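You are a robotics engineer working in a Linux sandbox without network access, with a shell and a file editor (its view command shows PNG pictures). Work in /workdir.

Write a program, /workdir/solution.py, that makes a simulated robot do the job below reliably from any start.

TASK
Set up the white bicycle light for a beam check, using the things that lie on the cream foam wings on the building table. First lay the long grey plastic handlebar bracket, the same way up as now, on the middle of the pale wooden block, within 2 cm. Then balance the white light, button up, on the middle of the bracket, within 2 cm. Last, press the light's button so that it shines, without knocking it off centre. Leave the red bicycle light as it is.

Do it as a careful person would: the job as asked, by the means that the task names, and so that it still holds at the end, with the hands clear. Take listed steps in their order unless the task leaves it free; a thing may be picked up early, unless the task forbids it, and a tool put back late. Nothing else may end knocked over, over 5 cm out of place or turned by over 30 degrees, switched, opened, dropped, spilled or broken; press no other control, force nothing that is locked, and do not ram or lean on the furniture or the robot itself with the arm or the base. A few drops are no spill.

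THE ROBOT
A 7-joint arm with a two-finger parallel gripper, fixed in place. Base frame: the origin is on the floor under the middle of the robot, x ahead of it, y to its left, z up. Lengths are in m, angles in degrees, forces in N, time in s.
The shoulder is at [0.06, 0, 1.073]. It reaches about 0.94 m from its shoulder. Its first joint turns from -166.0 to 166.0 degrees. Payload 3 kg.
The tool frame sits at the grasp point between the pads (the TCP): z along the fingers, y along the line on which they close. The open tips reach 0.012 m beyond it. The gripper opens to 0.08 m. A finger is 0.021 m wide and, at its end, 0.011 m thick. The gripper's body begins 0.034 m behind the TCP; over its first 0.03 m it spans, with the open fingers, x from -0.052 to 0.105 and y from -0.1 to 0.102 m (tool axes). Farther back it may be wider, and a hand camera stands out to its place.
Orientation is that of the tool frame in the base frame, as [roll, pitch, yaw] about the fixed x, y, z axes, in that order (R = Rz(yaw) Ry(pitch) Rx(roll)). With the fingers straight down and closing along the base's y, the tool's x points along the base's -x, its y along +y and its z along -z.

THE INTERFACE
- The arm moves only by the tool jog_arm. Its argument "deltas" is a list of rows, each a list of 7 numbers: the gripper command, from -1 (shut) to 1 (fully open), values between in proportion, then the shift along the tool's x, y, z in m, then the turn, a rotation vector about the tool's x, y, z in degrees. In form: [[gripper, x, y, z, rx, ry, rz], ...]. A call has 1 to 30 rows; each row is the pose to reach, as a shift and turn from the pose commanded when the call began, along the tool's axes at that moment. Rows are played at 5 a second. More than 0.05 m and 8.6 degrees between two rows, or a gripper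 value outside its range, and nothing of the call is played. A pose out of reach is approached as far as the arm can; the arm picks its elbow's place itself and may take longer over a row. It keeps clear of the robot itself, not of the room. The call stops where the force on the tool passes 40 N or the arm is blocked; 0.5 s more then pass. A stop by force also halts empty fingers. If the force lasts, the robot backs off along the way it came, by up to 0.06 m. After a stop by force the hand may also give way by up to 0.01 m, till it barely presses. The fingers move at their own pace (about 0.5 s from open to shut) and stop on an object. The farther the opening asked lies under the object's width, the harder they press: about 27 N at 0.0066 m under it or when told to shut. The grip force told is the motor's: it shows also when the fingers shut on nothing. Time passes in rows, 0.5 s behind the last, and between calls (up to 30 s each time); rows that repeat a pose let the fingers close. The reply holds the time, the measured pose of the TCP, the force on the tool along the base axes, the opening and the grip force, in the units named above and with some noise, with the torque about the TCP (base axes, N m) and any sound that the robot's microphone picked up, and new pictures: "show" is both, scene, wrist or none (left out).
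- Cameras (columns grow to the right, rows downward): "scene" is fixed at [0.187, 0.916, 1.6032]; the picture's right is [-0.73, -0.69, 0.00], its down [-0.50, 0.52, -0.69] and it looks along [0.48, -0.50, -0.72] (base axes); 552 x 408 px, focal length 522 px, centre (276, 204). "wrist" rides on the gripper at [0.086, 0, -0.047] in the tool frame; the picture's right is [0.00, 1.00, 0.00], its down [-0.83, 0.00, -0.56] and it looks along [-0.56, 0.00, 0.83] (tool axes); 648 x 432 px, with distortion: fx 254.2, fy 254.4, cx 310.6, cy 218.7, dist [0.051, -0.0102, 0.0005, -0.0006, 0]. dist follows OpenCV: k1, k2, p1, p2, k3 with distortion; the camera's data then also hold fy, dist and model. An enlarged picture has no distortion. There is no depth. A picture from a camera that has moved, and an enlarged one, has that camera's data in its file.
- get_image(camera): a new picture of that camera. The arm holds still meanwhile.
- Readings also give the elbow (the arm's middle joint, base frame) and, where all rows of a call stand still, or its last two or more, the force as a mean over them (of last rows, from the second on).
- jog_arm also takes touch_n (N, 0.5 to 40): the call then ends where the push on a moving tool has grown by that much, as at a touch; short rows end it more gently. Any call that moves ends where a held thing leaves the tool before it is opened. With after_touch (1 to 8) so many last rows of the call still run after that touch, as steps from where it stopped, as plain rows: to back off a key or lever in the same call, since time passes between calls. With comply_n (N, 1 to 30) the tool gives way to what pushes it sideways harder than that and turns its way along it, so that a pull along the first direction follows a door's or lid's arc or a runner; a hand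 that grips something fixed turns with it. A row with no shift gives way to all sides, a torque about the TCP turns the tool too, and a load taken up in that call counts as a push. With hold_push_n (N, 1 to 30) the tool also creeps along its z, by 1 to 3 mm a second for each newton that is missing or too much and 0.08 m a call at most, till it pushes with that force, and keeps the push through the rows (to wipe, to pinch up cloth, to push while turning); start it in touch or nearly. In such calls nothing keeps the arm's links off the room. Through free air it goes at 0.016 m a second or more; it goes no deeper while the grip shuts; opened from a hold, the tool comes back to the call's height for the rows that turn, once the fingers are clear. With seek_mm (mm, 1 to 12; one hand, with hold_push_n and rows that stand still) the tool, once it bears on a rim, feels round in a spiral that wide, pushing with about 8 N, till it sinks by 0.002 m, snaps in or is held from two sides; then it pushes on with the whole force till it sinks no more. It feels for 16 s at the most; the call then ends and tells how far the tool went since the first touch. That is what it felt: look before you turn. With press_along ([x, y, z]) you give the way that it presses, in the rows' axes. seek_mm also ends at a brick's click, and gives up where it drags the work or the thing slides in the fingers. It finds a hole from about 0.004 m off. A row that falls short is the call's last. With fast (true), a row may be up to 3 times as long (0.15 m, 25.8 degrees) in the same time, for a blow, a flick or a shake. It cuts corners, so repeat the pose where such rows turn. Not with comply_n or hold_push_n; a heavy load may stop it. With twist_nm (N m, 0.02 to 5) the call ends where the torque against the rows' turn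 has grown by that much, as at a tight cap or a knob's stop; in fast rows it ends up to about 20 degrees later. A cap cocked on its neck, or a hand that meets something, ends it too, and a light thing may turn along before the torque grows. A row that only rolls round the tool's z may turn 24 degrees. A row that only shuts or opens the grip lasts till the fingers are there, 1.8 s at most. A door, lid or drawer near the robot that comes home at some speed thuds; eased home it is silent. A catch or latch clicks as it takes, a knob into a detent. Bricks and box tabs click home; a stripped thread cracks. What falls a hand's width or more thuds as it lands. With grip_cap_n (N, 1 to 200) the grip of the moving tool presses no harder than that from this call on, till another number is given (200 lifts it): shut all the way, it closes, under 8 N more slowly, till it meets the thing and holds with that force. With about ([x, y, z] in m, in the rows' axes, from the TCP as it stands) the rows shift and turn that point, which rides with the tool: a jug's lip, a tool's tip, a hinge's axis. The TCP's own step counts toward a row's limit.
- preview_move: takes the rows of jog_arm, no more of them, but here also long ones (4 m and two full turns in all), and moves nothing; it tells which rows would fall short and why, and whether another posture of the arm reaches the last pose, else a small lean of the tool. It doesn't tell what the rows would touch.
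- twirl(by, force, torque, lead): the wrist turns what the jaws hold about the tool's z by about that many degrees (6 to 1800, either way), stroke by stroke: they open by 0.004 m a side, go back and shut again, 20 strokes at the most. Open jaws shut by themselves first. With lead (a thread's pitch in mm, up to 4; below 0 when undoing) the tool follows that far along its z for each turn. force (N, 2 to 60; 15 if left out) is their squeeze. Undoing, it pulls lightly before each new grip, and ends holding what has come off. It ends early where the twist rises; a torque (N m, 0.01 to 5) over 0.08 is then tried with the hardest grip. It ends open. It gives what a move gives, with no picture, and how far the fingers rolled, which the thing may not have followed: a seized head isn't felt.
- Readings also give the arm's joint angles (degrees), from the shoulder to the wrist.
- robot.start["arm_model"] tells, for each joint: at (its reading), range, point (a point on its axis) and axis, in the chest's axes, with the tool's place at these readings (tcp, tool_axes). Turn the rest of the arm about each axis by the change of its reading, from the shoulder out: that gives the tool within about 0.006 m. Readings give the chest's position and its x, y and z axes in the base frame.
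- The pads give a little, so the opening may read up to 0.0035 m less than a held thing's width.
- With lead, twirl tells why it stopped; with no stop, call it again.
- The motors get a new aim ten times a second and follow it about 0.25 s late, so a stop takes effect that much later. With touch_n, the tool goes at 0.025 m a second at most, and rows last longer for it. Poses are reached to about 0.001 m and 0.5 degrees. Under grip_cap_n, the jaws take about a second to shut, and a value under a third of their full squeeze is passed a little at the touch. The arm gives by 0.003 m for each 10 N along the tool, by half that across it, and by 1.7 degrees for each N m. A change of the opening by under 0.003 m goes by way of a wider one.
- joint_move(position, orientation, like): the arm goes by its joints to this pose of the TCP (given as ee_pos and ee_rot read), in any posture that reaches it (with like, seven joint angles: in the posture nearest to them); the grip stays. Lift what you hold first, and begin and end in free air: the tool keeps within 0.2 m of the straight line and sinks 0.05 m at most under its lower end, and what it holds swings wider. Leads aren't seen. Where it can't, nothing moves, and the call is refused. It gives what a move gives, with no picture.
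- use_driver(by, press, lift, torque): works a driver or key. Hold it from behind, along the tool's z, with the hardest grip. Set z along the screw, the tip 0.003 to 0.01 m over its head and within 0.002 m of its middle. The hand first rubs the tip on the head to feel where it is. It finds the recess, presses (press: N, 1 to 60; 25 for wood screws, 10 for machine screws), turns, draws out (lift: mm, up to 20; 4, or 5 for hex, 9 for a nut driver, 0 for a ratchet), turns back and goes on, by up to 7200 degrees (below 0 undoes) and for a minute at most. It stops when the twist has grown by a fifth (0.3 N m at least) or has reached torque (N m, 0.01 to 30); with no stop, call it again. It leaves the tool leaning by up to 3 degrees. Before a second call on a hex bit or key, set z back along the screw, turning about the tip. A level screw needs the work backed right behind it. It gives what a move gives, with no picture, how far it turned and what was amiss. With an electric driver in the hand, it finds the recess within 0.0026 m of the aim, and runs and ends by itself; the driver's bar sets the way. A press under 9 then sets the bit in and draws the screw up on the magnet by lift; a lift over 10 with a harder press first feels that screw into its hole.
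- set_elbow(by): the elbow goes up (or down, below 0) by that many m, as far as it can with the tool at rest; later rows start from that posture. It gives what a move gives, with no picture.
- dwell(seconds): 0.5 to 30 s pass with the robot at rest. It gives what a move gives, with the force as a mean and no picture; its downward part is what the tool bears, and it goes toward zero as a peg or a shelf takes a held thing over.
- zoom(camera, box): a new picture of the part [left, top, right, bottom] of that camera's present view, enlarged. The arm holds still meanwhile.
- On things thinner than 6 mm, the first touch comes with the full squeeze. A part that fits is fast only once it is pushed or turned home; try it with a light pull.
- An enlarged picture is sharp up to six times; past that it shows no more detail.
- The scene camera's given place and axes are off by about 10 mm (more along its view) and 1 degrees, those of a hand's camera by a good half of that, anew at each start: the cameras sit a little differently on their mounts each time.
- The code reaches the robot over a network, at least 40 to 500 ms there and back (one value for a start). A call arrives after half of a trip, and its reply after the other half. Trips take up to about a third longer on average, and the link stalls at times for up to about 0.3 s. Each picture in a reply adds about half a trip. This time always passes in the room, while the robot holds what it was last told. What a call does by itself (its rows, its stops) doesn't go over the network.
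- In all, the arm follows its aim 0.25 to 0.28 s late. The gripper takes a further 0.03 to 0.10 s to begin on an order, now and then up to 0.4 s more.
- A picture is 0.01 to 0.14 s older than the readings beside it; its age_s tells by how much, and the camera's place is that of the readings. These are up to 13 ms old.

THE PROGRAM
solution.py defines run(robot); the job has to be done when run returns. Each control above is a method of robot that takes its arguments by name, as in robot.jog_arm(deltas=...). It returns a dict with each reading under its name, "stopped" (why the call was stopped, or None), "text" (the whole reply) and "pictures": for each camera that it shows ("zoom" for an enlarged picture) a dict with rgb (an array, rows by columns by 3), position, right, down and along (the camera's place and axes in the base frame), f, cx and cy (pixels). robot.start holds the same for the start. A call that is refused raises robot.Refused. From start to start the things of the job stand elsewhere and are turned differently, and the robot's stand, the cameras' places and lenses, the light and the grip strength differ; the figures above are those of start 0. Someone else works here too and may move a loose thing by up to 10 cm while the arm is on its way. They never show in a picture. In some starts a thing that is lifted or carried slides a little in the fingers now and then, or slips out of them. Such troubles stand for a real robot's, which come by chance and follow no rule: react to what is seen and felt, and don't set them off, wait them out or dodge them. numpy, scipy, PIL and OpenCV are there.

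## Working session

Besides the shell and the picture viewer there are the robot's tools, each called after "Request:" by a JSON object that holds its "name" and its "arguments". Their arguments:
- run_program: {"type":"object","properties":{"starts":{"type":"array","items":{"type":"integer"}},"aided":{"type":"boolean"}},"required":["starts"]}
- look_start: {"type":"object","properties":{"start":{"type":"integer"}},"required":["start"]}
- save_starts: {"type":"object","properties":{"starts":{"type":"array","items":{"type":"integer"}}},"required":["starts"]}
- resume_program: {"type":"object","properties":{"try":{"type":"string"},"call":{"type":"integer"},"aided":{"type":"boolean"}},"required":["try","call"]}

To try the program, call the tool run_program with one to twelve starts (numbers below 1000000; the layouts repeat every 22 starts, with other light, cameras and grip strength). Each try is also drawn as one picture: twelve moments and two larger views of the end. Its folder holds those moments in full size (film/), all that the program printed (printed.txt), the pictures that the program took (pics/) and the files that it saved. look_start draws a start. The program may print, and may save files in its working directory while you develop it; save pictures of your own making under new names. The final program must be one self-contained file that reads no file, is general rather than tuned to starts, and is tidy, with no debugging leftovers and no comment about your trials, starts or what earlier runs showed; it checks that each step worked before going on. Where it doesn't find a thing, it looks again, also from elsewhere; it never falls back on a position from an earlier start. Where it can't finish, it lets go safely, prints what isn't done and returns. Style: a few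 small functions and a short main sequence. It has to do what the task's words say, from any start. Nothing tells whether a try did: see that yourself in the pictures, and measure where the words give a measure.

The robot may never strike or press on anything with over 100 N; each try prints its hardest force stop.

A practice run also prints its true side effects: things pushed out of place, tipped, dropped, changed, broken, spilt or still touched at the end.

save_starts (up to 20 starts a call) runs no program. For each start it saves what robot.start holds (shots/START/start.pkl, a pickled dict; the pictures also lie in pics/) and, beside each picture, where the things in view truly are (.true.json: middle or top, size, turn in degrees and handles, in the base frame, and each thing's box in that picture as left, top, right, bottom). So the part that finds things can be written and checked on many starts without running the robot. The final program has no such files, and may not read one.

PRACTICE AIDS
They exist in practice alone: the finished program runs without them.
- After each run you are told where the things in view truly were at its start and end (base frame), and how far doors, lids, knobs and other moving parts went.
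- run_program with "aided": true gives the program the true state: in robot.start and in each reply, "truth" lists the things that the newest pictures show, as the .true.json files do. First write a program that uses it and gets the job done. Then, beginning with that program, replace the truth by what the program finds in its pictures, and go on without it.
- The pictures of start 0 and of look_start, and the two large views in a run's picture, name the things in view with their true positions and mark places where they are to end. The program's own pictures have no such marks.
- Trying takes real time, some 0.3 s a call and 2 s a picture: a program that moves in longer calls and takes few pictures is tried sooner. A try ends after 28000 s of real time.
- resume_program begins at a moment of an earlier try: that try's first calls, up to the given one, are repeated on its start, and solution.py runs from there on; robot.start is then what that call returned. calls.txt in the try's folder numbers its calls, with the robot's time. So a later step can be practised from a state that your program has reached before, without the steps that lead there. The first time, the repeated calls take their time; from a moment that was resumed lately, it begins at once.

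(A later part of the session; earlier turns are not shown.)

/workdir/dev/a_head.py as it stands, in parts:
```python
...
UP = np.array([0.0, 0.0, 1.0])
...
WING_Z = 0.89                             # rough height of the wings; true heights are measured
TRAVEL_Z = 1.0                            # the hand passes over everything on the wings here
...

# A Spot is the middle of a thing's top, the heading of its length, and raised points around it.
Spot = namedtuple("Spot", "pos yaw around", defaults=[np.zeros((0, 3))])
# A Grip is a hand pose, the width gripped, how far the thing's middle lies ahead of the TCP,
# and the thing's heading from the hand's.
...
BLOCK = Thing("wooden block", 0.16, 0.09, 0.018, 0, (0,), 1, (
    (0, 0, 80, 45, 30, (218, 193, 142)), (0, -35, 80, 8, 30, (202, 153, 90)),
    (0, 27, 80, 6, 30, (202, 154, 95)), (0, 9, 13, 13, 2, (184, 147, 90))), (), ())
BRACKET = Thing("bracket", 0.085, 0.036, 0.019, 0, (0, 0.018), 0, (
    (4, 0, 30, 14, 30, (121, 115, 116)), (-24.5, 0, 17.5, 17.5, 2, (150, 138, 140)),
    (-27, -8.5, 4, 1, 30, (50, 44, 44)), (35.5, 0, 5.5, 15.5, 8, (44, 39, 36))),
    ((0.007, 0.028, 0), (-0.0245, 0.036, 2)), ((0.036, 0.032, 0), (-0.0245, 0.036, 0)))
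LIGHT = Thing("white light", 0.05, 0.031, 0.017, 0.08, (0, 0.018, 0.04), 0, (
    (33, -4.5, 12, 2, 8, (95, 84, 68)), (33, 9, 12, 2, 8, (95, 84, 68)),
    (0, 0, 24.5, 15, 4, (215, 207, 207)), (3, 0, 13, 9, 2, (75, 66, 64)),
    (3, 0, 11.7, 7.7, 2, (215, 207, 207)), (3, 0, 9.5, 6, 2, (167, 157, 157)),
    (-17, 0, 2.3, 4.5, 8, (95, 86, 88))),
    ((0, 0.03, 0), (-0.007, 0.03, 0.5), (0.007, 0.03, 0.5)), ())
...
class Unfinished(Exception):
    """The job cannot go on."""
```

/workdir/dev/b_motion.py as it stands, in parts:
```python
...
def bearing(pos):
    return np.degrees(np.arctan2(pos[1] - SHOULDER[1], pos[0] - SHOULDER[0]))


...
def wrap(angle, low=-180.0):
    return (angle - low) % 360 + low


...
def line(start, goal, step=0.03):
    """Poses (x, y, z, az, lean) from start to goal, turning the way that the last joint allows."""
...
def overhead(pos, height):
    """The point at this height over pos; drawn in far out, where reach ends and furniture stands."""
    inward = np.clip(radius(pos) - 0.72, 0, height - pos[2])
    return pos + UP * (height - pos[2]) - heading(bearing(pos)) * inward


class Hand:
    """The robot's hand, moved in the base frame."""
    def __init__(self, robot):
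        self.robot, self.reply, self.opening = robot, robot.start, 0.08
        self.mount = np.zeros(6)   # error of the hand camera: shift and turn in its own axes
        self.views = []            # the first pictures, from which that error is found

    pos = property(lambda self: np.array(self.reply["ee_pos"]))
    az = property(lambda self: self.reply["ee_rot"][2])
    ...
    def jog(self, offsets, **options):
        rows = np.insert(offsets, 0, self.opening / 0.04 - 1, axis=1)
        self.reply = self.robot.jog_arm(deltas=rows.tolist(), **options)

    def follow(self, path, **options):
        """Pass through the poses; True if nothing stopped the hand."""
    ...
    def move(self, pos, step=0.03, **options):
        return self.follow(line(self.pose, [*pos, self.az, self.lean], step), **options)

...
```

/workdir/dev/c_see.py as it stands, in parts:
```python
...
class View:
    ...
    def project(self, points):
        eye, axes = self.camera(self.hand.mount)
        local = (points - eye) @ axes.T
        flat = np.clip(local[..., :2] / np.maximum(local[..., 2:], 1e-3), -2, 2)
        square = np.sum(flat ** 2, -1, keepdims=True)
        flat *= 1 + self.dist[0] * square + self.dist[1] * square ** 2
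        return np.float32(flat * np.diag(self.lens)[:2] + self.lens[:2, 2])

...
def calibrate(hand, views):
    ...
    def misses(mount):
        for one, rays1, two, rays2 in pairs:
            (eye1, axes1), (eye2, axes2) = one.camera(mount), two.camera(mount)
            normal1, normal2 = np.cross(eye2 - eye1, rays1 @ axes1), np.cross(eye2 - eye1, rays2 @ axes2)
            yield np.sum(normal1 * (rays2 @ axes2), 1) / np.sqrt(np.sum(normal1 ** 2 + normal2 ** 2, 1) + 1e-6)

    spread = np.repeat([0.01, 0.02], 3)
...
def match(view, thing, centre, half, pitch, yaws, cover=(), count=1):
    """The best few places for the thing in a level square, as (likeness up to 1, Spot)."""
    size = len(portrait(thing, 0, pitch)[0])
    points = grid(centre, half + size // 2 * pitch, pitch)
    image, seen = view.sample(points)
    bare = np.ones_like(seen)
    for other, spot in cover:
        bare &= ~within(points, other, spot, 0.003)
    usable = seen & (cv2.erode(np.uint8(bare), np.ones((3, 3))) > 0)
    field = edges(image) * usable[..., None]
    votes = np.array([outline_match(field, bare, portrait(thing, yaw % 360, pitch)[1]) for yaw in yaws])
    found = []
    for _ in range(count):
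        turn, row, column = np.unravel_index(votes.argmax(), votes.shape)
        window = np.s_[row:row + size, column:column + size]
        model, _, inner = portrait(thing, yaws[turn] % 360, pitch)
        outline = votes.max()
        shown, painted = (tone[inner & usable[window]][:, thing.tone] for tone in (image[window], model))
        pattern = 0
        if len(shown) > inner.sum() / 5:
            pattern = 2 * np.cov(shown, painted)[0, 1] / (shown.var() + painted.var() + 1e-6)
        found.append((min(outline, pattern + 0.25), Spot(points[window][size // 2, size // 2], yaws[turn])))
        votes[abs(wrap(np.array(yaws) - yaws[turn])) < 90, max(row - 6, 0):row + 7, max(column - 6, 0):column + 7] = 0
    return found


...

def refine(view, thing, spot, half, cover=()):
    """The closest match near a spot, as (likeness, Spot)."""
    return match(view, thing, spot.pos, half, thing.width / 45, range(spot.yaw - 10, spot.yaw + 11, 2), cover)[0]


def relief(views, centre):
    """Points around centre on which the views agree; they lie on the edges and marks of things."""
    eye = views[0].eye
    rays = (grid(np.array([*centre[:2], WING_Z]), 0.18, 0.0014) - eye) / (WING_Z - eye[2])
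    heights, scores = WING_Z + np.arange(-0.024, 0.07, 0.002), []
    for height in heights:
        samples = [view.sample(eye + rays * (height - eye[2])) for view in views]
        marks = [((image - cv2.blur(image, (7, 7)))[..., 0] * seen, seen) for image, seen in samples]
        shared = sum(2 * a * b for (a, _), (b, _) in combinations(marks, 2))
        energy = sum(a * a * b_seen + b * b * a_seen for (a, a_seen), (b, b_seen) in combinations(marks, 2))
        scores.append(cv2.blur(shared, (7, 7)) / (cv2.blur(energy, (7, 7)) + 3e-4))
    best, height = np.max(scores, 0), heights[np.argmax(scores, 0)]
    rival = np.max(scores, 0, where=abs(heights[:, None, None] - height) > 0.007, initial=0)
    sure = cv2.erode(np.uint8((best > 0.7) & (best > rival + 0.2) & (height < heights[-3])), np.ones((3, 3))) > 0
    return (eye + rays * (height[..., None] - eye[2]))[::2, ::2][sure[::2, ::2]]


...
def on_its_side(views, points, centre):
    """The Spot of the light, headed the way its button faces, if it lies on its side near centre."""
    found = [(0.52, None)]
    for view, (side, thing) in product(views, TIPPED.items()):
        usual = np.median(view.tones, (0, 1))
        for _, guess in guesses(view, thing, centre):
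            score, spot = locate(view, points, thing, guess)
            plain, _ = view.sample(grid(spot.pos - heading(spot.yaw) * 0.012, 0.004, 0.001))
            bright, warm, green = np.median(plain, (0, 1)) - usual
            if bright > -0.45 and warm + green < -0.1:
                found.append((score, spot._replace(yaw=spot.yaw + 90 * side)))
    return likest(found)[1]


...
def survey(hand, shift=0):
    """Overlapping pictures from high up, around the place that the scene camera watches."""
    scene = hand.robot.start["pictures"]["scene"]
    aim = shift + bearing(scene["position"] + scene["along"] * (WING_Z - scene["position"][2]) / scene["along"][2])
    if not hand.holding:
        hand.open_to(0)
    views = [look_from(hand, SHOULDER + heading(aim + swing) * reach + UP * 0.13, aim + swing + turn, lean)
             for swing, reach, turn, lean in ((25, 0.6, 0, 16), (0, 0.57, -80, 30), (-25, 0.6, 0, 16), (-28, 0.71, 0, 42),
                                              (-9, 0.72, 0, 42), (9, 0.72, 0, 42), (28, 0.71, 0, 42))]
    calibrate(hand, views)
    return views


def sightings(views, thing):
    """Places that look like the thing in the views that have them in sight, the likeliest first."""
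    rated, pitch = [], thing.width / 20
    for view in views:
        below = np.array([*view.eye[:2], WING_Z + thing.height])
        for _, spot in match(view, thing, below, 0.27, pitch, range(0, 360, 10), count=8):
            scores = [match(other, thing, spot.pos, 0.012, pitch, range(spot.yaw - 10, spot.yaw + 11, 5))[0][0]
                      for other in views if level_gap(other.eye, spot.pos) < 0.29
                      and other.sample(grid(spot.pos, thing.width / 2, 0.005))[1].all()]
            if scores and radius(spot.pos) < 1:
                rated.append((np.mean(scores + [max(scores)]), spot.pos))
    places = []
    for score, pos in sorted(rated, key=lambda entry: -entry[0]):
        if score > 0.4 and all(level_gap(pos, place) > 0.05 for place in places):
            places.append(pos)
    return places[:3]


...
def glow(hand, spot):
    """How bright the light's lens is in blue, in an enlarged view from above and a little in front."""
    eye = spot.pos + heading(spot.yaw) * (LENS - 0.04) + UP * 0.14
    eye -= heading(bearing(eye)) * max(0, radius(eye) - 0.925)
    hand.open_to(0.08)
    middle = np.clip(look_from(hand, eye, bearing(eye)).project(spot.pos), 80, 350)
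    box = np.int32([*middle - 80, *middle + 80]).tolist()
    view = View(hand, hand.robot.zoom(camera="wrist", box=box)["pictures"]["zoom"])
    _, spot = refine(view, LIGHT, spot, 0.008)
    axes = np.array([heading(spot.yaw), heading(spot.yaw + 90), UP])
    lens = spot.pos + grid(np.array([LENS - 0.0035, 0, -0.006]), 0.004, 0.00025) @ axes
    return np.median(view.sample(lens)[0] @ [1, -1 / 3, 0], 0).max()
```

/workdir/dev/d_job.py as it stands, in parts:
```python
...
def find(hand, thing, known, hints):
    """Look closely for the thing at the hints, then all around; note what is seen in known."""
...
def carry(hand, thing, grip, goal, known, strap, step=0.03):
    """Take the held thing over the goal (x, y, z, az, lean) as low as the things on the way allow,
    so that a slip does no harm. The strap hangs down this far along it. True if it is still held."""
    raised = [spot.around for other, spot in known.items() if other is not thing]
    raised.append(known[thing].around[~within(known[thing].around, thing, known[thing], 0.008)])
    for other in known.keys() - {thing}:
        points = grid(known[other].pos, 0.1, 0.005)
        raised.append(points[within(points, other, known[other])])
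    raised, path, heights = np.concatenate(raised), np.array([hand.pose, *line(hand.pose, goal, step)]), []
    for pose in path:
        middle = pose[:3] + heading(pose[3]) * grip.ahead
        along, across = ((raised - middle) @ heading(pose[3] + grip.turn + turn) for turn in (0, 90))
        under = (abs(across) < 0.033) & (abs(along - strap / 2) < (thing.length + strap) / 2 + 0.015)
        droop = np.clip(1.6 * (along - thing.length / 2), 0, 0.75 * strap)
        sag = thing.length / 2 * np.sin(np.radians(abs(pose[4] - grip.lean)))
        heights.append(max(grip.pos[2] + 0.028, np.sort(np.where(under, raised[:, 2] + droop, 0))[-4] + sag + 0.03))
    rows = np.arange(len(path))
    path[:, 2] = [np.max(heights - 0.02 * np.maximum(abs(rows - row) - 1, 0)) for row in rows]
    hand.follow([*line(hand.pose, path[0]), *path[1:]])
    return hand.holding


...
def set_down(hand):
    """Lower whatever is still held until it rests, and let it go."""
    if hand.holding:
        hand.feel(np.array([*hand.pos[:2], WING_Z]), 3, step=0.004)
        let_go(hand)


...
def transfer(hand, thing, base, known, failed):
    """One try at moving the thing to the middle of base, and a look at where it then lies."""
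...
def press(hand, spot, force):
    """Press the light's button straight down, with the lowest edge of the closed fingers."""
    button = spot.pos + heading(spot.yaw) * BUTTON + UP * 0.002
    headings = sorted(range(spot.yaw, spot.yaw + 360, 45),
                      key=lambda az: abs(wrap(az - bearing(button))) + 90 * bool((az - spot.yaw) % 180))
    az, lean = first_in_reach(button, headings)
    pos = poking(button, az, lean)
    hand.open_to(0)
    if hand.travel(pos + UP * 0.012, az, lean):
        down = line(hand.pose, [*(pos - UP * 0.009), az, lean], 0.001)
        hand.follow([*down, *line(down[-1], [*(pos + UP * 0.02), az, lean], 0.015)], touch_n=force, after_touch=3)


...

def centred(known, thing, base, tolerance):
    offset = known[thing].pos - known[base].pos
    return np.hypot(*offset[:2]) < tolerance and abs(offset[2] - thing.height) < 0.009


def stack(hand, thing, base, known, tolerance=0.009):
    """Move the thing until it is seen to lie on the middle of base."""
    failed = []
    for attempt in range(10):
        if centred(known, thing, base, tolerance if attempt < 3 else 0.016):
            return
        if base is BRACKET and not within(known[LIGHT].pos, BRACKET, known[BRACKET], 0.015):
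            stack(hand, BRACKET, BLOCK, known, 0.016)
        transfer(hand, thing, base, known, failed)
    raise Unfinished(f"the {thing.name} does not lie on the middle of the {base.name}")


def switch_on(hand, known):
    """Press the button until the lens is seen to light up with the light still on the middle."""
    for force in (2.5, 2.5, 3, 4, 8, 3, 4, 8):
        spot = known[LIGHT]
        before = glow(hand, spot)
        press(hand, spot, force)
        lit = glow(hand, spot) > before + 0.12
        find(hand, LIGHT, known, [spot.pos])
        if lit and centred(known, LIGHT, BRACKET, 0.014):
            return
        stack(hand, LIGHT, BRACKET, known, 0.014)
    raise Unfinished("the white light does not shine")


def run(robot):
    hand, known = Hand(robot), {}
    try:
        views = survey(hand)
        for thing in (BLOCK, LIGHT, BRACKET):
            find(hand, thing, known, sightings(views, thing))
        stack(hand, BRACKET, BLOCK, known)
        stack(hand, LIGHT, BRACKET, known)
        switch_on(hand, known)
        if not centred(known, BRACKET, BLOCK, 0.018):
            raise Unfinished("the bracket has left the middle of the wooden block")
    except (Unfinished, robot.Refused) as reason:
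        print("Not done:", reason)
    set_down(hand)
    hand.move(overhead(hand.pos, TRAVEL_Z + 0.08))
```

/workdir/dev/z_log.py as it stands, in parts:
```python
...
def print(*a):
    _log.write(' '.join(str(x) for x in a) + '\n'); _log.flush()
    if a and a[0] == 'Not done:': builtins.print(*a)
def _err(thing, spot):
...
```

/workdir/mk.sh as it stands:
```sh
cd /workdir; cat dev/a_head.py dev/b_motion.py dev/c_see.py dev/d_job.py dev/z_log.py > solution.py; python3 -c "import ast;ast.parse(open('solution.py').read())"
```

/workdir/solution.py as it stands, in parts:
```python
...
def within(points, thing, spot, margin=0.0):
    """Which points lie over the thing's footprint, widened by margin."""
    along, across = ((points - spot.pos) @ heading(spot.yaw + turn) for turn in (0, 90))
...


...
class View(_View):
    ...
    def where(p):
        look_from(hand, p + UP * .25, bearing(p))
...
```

```bash
cd /workdir && python3 - <<'E'
def sub(f,a,b):
    s=open(f).read(); assert s.count(a)==1,(f,a,s.count(a)); open(f,'w').write(s.replace(a,b))
A,B,C,J='dev/a_head.py','dev/b_motion.py','dev/c_see.py','dev/d_job.py'
sub(C,'''            yield np.sum(normal1 * (rays2 @ axes2), 1) / np.sqrt(np.sum(normal1 ** 2 + normal2 ** 2, 1) + 1e-6)
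''','''            scale = np.sqrt(np.sum(normal1 ** 2 + normal2 ** 2, 1) + 1e-6)
            yield np.sum(normal1 * (rays2 @ axes2), 1) / scale
''')
sub(C,'''        votes[abs(wrap(np.array(yaws) - yaws[turn])) < 90, max(row - 6, 0):row + 7, max(column - 6, 0):column + 7] = 0
''','''        alike = abs(wrap(np.array(yaws) - yaws[turn])) < 90
        votes[alike, max(row - 6, 0):row + 7, max(column - 6, 0):column + 7] = 0
''')
sub(C,'''def refine(view, thing, spot, half, cover=()):
    """The closest match near a spot, as (likeness, Spot)."""
    return match(view, thing, spot.pos, half, thing.width / 45, range(spot.yaw - 10, spot.yaw + 11, 2), cover)[0]
''','''def refine(view, thing, spot, half, cover=()):
    """The closest match near a spot, as (likeness, Spot)."""
    yaws = range(spot.yaw - 10, spot.yaw + 11, 2)
    return match(view, thing, spot.pos, half, thing.width / 45, yaws, cover)[0]
''')
sub(C,'''    sure = cv2.erode(np.uint8((best > 0.7) & (best > rival + 0.2) & (height < heights[-3])), np.ones((3, 3))) > 0
''','''    sure = (best > 0.7) & (best > rival + 0.2) & (height < heights[-3])
    sure = cv2.erode(np.uint8(sure), np.ones((3, 3))) > 0
''')
sub(C,'''    aim = shift + bearing(scene["position"] + scene["along"] * (WING_Z - scene["position"][2]) / scene["along"][2])
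''','''    distance = (WING_Z - scene["position"][2]) / scene["along"][2]
    aim = shift + bearing(scene["position"] + scene["along"] * distance)
''')
sub(C,'''             for swing, reach, turn, lean in ((25, 0.6, 0, 16), (0, 0.57, -80, 30), (-25, 0.6, 0, 16), (-28, 0.71, 0, 42),
                                              (-9, 0.72, 0, 42), (9, 0.72, 0, 42), (28, 0.71, 0, 42))]
''','''             for swing, reach, turn, lean in SURVEY]
''')
sub(A,"\n\n# A Spot is",'''
SURVEY = ((25, 0.6, 0, 16), (0, 0.57, -80, 30), (-25, 0.6, 0, 16),   # (swing, reach, turn, lean)
          (-28, 0.71, 0, 42), (-9, 0.72, 0, 42), (9, 0.72, 0, 42), (28, 0.71, 0, 42))

# A Spot is''')
sub(C,'''            scores = [match(other, thing, spot.pos, 0.012, pitch, range(spot.yaw - 10, spot.yaw + 11, 5))[0][0]
''','''            yaws = range(spot.yaw - 10, spot.yaw + 11, 5)
            scores = [match(other, thing, spot.pos, 0.012, pitch, yaws)[0][0]
''')
sub(C,"found = [(0.52, None)]","found = [(0.58, None)]")
sub(C,".project(spot.pos), 80, 350)",".project(spot.pos), 80, (565, 350))")
sub(J,'''        heights.append(max(grip.pos[2] + 0.028, np.sort(np.where(under, raised[:, 2] + droop, 0))[-4] + sag + 0.03))
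''','''        obstacle = np.sort(np.where(under, raised[:, 2] + droop, 0))[-4]
        heights.append(max(grip.pos[2] + 0.028, obstacle + sag + 0.03))
''')
sub(J,'''        hand.follow([*down, *line(down[-1], [*(pos + UP * 0.02), az, lean], 0.015)], touch_n=force, after_touch=3)
''','''        back = line(down[-1], [*(pos + UP * 0.02), az, lean], 0.015)
        hand.follow([*down, *back], touch_n=force, after_touch=3)
''')
s=open(J).read(); i=s.index('def centred'); j=s.index('def stack')
s=s[:i]+'''def centred(known, thing, base, tolerance):
    """Whether the thing was last seen resting on the middle of base."""
    if thing not in known or base not in known:
        return False
    offset = known[thing].pos - known[base].pos
    return np.hypot(*offset[:2]) < tolerance and abs(offset[2] - thing.height) < 0.009


'''+s[j:]
i=s.index('def switch_on')
s=s[:i]+'''def switch_on(hand, known):
    """Press the button until the lens is seen to light up with the light still on the middle."""
    for force in (2.5, 2.5, 3, 4, 8, 3, 4, 8):
        spot = known[LIGHT]
        before = glow(hand, spot)
        press(hand, spot, force)
        lit = glow(hand, spot) > before + 0.12
        find(hand, LIGHT, known, [spot.pos])
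        if lit and centred(known, LIGHT, BRACKET, 0.014):
            return True
        stack(hand, LIGHT, BRACKET, known, 0.014)
    return False


def report(known, shining):
    """Print whatever part of the job is not done."""
    for thing, base in ((BRACKET, BLOCK), (LIGHT, BRACKET)):
        if not centred(known, thing, base, 0.018):
            print(f"Not done: the {thing.name} is not on the middle of the {base.name}.")
    if not shining:
        print("Not done: the white light is not switched on.")


def run(robot):
    hand, known, shining = Hand(robot), {}, False
    try:
        views = survey(hand)
        for thing in (BLOCK, LIGHT, BRACKET):
            find(hand, thing, known, sightings(views, thing))
        stack(hand, BRACKET, BLOCK, known)
        stack(hand, LIGHT, BRACKET, known)
        shining = switch_on(hand, known)
    except (Unfinished, robot.Refused) as reason:
        print("Stopped:", reason)
    set_down(hand)
    hand.move(overhead(hand.pos, TRAVEL_Z + 0.08))
    report(known, shining)
'''
s=s.replace('''    raise Unfinished(f"the {thing.name} does not lie on the middle of the {base.name}")''','''    raise Unfinished(f"the {thing.name} does not stay on the {base.name}")''')
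open(J,'w').write(s)
s=open(B).read()
if not s.startswith('\n\n'): open(B,'w').write('\n'+s)
sub('dev/z_log.py',"if a and a[0] == 'Not done:'","if a and str(a[0]).startswith(('Not done', 'Stopped'))")
E
cat > fin.sh <<'E'
cd /workdir; cat dev/a_head.py dev/b_motion.py dev/c_see.py dev/d_job.py > solution.py; python3 -c "import solution"; awk 'length>110{print FNR": "length}' solution.py; wc -l solution.py
E
sh fin.sh; sed -n '1,62p' solution.py; sed -n '/^def take/,/^def centred/p' solution.py
```

```text
803 solution.py
"""Lay the bracket on the wooden block, balance the white light on it and switch the light on."""
from collections import namedtuple
from functools import cache, cached_property
from itertools import chain, combinations, product

import cv2
import numpy as np
from scipy.optimize import least_squares
from scipy.spatial.transform import Rotation

UP = np.array([0.0, 0.0, 1.0])
SHOULDER = np.array([0.06, 0.0, 1.073])
CAMERA = np.array([0.086, 0.0, -0.047])   # hand camera in the tool frame
CAMERA_DOWN = 34                          # the lean at which that camera looks straight down
WING_Z = 0.89                             # rough height of the wings; true heights are measured
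TRAVEL_Z = 1.0                            # the hand passes over everything on the wings here
UPRIGHT_FIRST = sorted(range(-14, 41, 2), key=abs)   # the leans for fingertip work
SURVEY = ((25, 0.6, 0, 16), (0, 0.57, -80, 30), (-25, 0.6, 0, 16),   # (swing, reach, turn, lean)
          (-28, 0.71, 0, 42), (-9, 0.72, 0, 42), (9, 0.72, 0, 42), (28, 0.71, 0, 42))

# A Spot is the middle of a thing's top, the heading of its length, and raised points around it.
Spot = namedtuple("Spot", "pos yaw around", defaults=[np.zeros((0, 3))])
# A Grip is a hand pose, the width gripped, how far the thing's middle lies ahead of the TCP,
# and the thing's heading from the hand's.
Grip = namedtuple("Grip", "pos az lean width ahead turn")

# A Thing's look from above is painted on the wing's colour as patches, in mm: (x, y, half length,
# half width, squareness, colour). It rests on the wing or at one of its other levels. Grips and
# ends are places for the fingers: (distance along it, width, dislike).
Thing = namedtuple("Thing", "name length width height strap levels tone patches grips ends")
WING = (222, 212, 188)
BLOCK = Thing("wooden block", 0.16, 0.09, 0.018, 0, (0,), 1, (
    (0, 0, 80, 45, 30, (218, 193, 142)), (0, -35, 80, 8, 30, (202, 153, 90)),
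    (0, 27, 80, 6, 30, (202, 154, 95)), (0, 9, 13, 13, 2, (184, 147, 90))), (), ())
BRACKET = Thing("bracket", 0.085, 0.036, 0.019, 0, (0, 0.018), 0, (
    (4, 0, 30, 14, 30, (121, 115, 116)), (-24.5, 0, 17.5, 17.5, 2, (150, 138, 140)),
    (-27, -8.5, 4, 1, 30, (50, 44, 44)), (35.5, 0, 5.5, 15.5, 8, (44, 39, 36))),
    ((0.007, 0.028, 0), (-0.0245, 0.036, 2)), ((0.036, 0.032, 0), (-0.0245, 0.036, 0)))
LIGHT = Thing("white light", 0.05, 0.031, 0.017, 0.08, (0, 0.018, 0.04), 0, (
    (33, -4.5, 12, 2, 8, (95, 84, 68)), (33, 9, 12, 2, 8, (95, 84, 68)),
    (0, 0, 24.5, 15, 4, (215, 207, 207)), (3, 0, 13, 9, 2, (75, 66, 64)),
    (3, 0, 11.7, 7.7, 2, (215, 207, 207)), (3, 0, 9.5, 6, 2, (167, 157, 157)),
    (-17, 0, 2.3, 4.5, 8, (95, 86, 88))),
    ((0, 0.03, 0), (-0.007, 0.03, 0.5), (0.007, 0.03, 0.5)), ())
# The light on either of its sides, with its button to the left (1) or right (-1) of its length.
TIPPED = {side: Thing("white light on its side", 0.05, 0.02, 0.031, 0, (0, 0.018), 0, (
    (0, 0, 24.5, 8.2, 8, (215, 207, 207)), (7.5, -3.5 * side, 7.3, 3.6, 6, (115, 98, 84))), (), ())
    for side in (1, -1)}
BUTTON, LENS = 0.003, -0.0265             # along the light, from its middle


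class Unfinished(Exception):
    """The job cannot go on."""


# ---------------------------------------------------------------- arm
# An attitude of the hand is (az, lean): the heading of its camera side, and how far the fingers
# point that way from straight down. The fingers always close along a level line.

def heading(angle):
    return np.array([np.cos(np.radians(angle)), np.sin(np.radians(angle)), 0.0])

def take(hand, grip):
    """From over the grip, feel down to it and close the fingers; True if the thing is held."""
    if hand.feel(grip.pos + UP * 0.028, step=0.02):
        hand.feel(grip.pos)
    if np.linalg.norm(hand.pos - grip.pos) < 0.007:
        hand.open_to(0)
        if abs(hand.width - grip.width) < 0.005:
            return True
    let_go(hand)
    return False


def let_go(hand):
    """Let a held thing settle between barely open fingers, then open them and rise."""
    if hand.holding:
        hand.open_to(hand.width + 0.005)
        hand.open_to(min(hand.width + 0.014, 0.08))
    hand.move(hand.pos + UP * 0.03, step=0.015)


def carry(hand, thing, grip, goal, known, strap, step=0.03):
    """Take the held thing over the goal (x, y, z, az, lean) as low as the things on the way allow,
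    so that a slip does no harm. The strap hangs down this far along it. True if it is still held."""
    raised = [spot.around for other, spot in known.items() if other is not thing]
    raised.append(known[thing].around[~within(known[thing].around, thing, known[thing], 0.008)])
    for other in known.keys() - {thing}:
        points = grid(known[other].pos, 0.1, 0.005)
        raised.append(points[within(points, other, known[other])])
    raised, path, heights = np.concatenate(raised), np.array([hand.pose, *line(hand.pose, goal, step)]), []
    for pose in path:
        middle = pose[:3] + heading(pose[3]) * grip.ahead
        along, across = ((raised - middle) @ heading(pose[3] + grip.turn + turn) for turn in (0, 90))
        under = (abs(across) < 0.033) & (abs(along - strap / 2) < (thing.length + strap) / 2 + 0.015)
        droop = np.clip(1.6 * (along - thing.length / 2), 0, 0.75 * strap)
        sag = thing.length / 2 * np.sin(np.radians(abs(pose[4] - grip.lean)))
        obstacle = np.sort(np.where(under, raised[:, 2] + droop, 0))[-4]
        heights.append(max(grip.pos[2] + 0.028, obstacle + sag + 0.03))
    rows = np.arange(len(path))
    path[:, 2] = [np.max(heights - 0.02 * np.maximum(abs(rows - row) - 1, 0)) for row in rows]
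    hand.follow([*line(hand.pose, path[0]), *path[1:]])
    return hand.holding


def lower(hand, pos, slack):
    """Lower the held thing until it rests, with the TCP no more than slack over pos."""
    if hand.pos[2] > pos[2] + slack + 0.02:
        hand.move(pos + UP * (slack + 0.01), step=0.015)
    for force, extra in ((2.5, 0), (3.5, 0), (5.0, 0.008)):
        if not hand.holding or hand.feel(pos - UP * 0.008, force, step=0.004):
            return False
        if hand.pos[2] < pos[2] + slack + extra:
            return True
    return False


def set_down(hand):
    """Lower whatever is still held until it rests, and let it go."""
    if hand.holding:
        hand.feel(np.array([*hand.pos[:2], WING_Z]), 3, step=0.004)
        let_go(hand)


def plan_release(grip, base, spot):
    """The hand pose that puts the held thing's middle on that of base, leaning as nearly as it was
    gripped. The bracket is laid pointing away from the robot, and the light along the bracket."""
    headings = [bearing(spot.pos) - 5] if base is BLOCK else range(spot.yaw, spot.yaw + 360, 30)
    ranked = []
    for az, lean in product(headings, range(-15, 41)):
        pos = spot.pos - heading(az) * grip.ahead + UP * (tip_drop(grip.lean) + 0.002)
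        if all(reachable(pos + UP * 0.06 - heading(az) * short, az, lean) for short in (0, 0.11)):
            askew = abs(wrap(2 * (az - spot.yaw))) / 2 + abs(wrap(az - bearing(pos))) / 10
            ranked.append((abs(lean - grip.lean) + askew, pos, az, lean))
    if not ranked:
        raise Unfinished(f"the {base.name} is out of reach")
    return min(ranked, key=lambda entry: entry[0])[1:]


def put(hand, thing, grip, base, known):
    """Bring the held thing in over the middle of base and set it down there; else put it back."""
    def bring(short, strap, step=0.03):
        goal = [*(pos - heading(az) * short), az, lean]
        return hand.holding and carry(hand, thing, grip, goal, known, strap, step)

    trailing, leading = (thing.strap, 0) if grip.turn else (0, thing.strap)
    for attempt in range(3):
        spot = known[base]
        pos, az, lean = plan_release(grip, base, spot)
        slack = 0.009 + thing.length / 2 * np.sin(np.radians(abs(lean - grip.lean)))
        if trailing:
            bring(0.11, trailing)
        ready = bring(0.055, leading) and (attempt or still_there(hand, base, spot))
        if ready and bring(0, leading, step=0.005) and lower(hand, pos, slack):
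            return let_go(hand)
        if not hand.holding:
            return
        find(hand, base, known, [spot.pos])
        if base is BRACKET and not centred(known, BRACKET, BLOCK, 0.016):
            break
    carry(hand, thing, grip, [*grip.pos, grip.az, grip.lean], known, thing.strap)
    set_down(hand)


def draw_in(hand):
    """Pull a thing that is held by its end away from the edge of reach, and let it go."""
    out = bearing(hand.pos)
    turn = np.clip(wrap(2 * (out - hand.az)) / 2, -15, 15)
    goal = hand.pos + UP * 0.006 - heading(out) * 0.06
    hand.follow(line(hand.pose, [*goal, hand.az + turn, hand.lean], 0.012))
    set_down(hand)


def transfer(hand, thing, base, known, failed):
    """One try at moving the thing to the middle of base, and a look at where it then lies."""
    spot = known[thing]
    _, liked = first_in_reach(known[base].pos + UP * 0.02, [bearing(known[base].pos)])
    firm = plan_grip(thing, spot, thing.grips, 21, liked, failed)
    plan = firm or plan_grip(thing, spot, thing.ends, 35, 0, failed)
    if not plan:
        raise Unfinished(f"the {thing.name} is out of reach")
    grip, opening = plan
    hand.open_to(opening)
    hand.travel(overhead(grip.pos, grip.pos[2] + 0.05), grip.az, grip.lean)
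    seen = still_there(hand, thing, spot) or any(level_gap(old.pos, grip.pos) < 0.02 for old in failed)
    if not (seen and take(hand, grip)):
        failed.append(grip)
        return find(hand, thing, known, [spot.pos])
    if firm:
        put(hand, thing, grip, base, known)
    else:
        draw_in(hand)
    last = hand.pos + heading(hand.az) * grip.ahead
    last[2] = known[base].pos[2] + thing.height if level_gap(last, known[base].pos) < 0.08 else spot.pos[2]
    find(hand, thing, known, [last, spot.pos])


def press(hand, spot, force):
    """Press the light's button straight down, with the lowest edge of the closed fingers."""
    button = spot.pos + heading(spot.yaw) * BUTTON + UP * 0.002
    headings = sorted(range(spot.yaw, spot.yaw + 360, 45),
                      key=lambda az: abs(wrap(az - bearing(button))) + 90 * bool((az - spot.yaw) % 180))
    az, lean = first_in_reach(button, headings)
    pos = poking(button, az, lean)
    hand.open_to(0)
    if hand.travel(pos + UP * 0.012, az, lean):
        down = line(hand.pose, [*(pos - UP * 0.009), az, lean], 0.001)
        back = line(down[-1], [*(pos + UP * 0.02), az, lean], 0.015)
        hand.follow([*down, *back], touch_n=force, after_touch=3)


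# ---------------------------------------------------------------- the job

def centred(known, thing, base, tolerance):
```

```bash
cd /workdir && python3 - <<'E'
def sub(f,a,b):
    s=open(f).read(); assert s.count(a)==1,(f,a,s.count(a)); open(f,'w').write(s.replace(a,b))
B,J='dev/b_motion.py','dev/d_job.py'
sub(B,'''        self.views = []            # the first pictures, from which that error is found
''','''        self.views = []            # the first pictures, from which that error is found
        self.dropped = False       # whether the thing last held slipped out
''')
sub(B,'''        rows = np.insert(offsets, 0, self.opening / 0.04 - 1, axis=1)
        self.reply = self.robot.jog_arm(deltas=rows.tolist(), **options)
''','''        rows, held = np.insert(offsets, 0, self.opening / 0.04 - 1, axis=1), self.holding
        self.reply = self.robot.jog_arm(deltas=rows.tolist(), **options)
        if held:
            self.dropped = not self.holding
''')
s=open(J).read(); i=s.index('def stack'); j=s.index('def switch_on')
s=s[:i]+'''def stack(hand, thing, base, known, tolerance=0.009):
    """Move the thing until it has been set down, and is seen to lie, on the middle of base."""
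    failed = []
    for attempt in range(10):
        if centred(known, thing, base, tolerance if attempt < 3 else 0.016) and not hand.dropped:
            return
        if (base is BRACKET and not centred(known, BRACKET, BLOCK, 0.016)
                and not within(known[LIGHT].pos, BRACKET, known[BRACKET], 0.015)):
            stack(hand, BRACKET, BLOCK, known)
        transfer(hand, thing, base, known, failed)
    raise Unfinished(f"the {thing.name} does not stay on the {base.name}")


'''+s[j:]
open(J,'w').write(s)
E
sh fin.sh; cp solution.py final_v1.py
```

```text
807 solution.py
```

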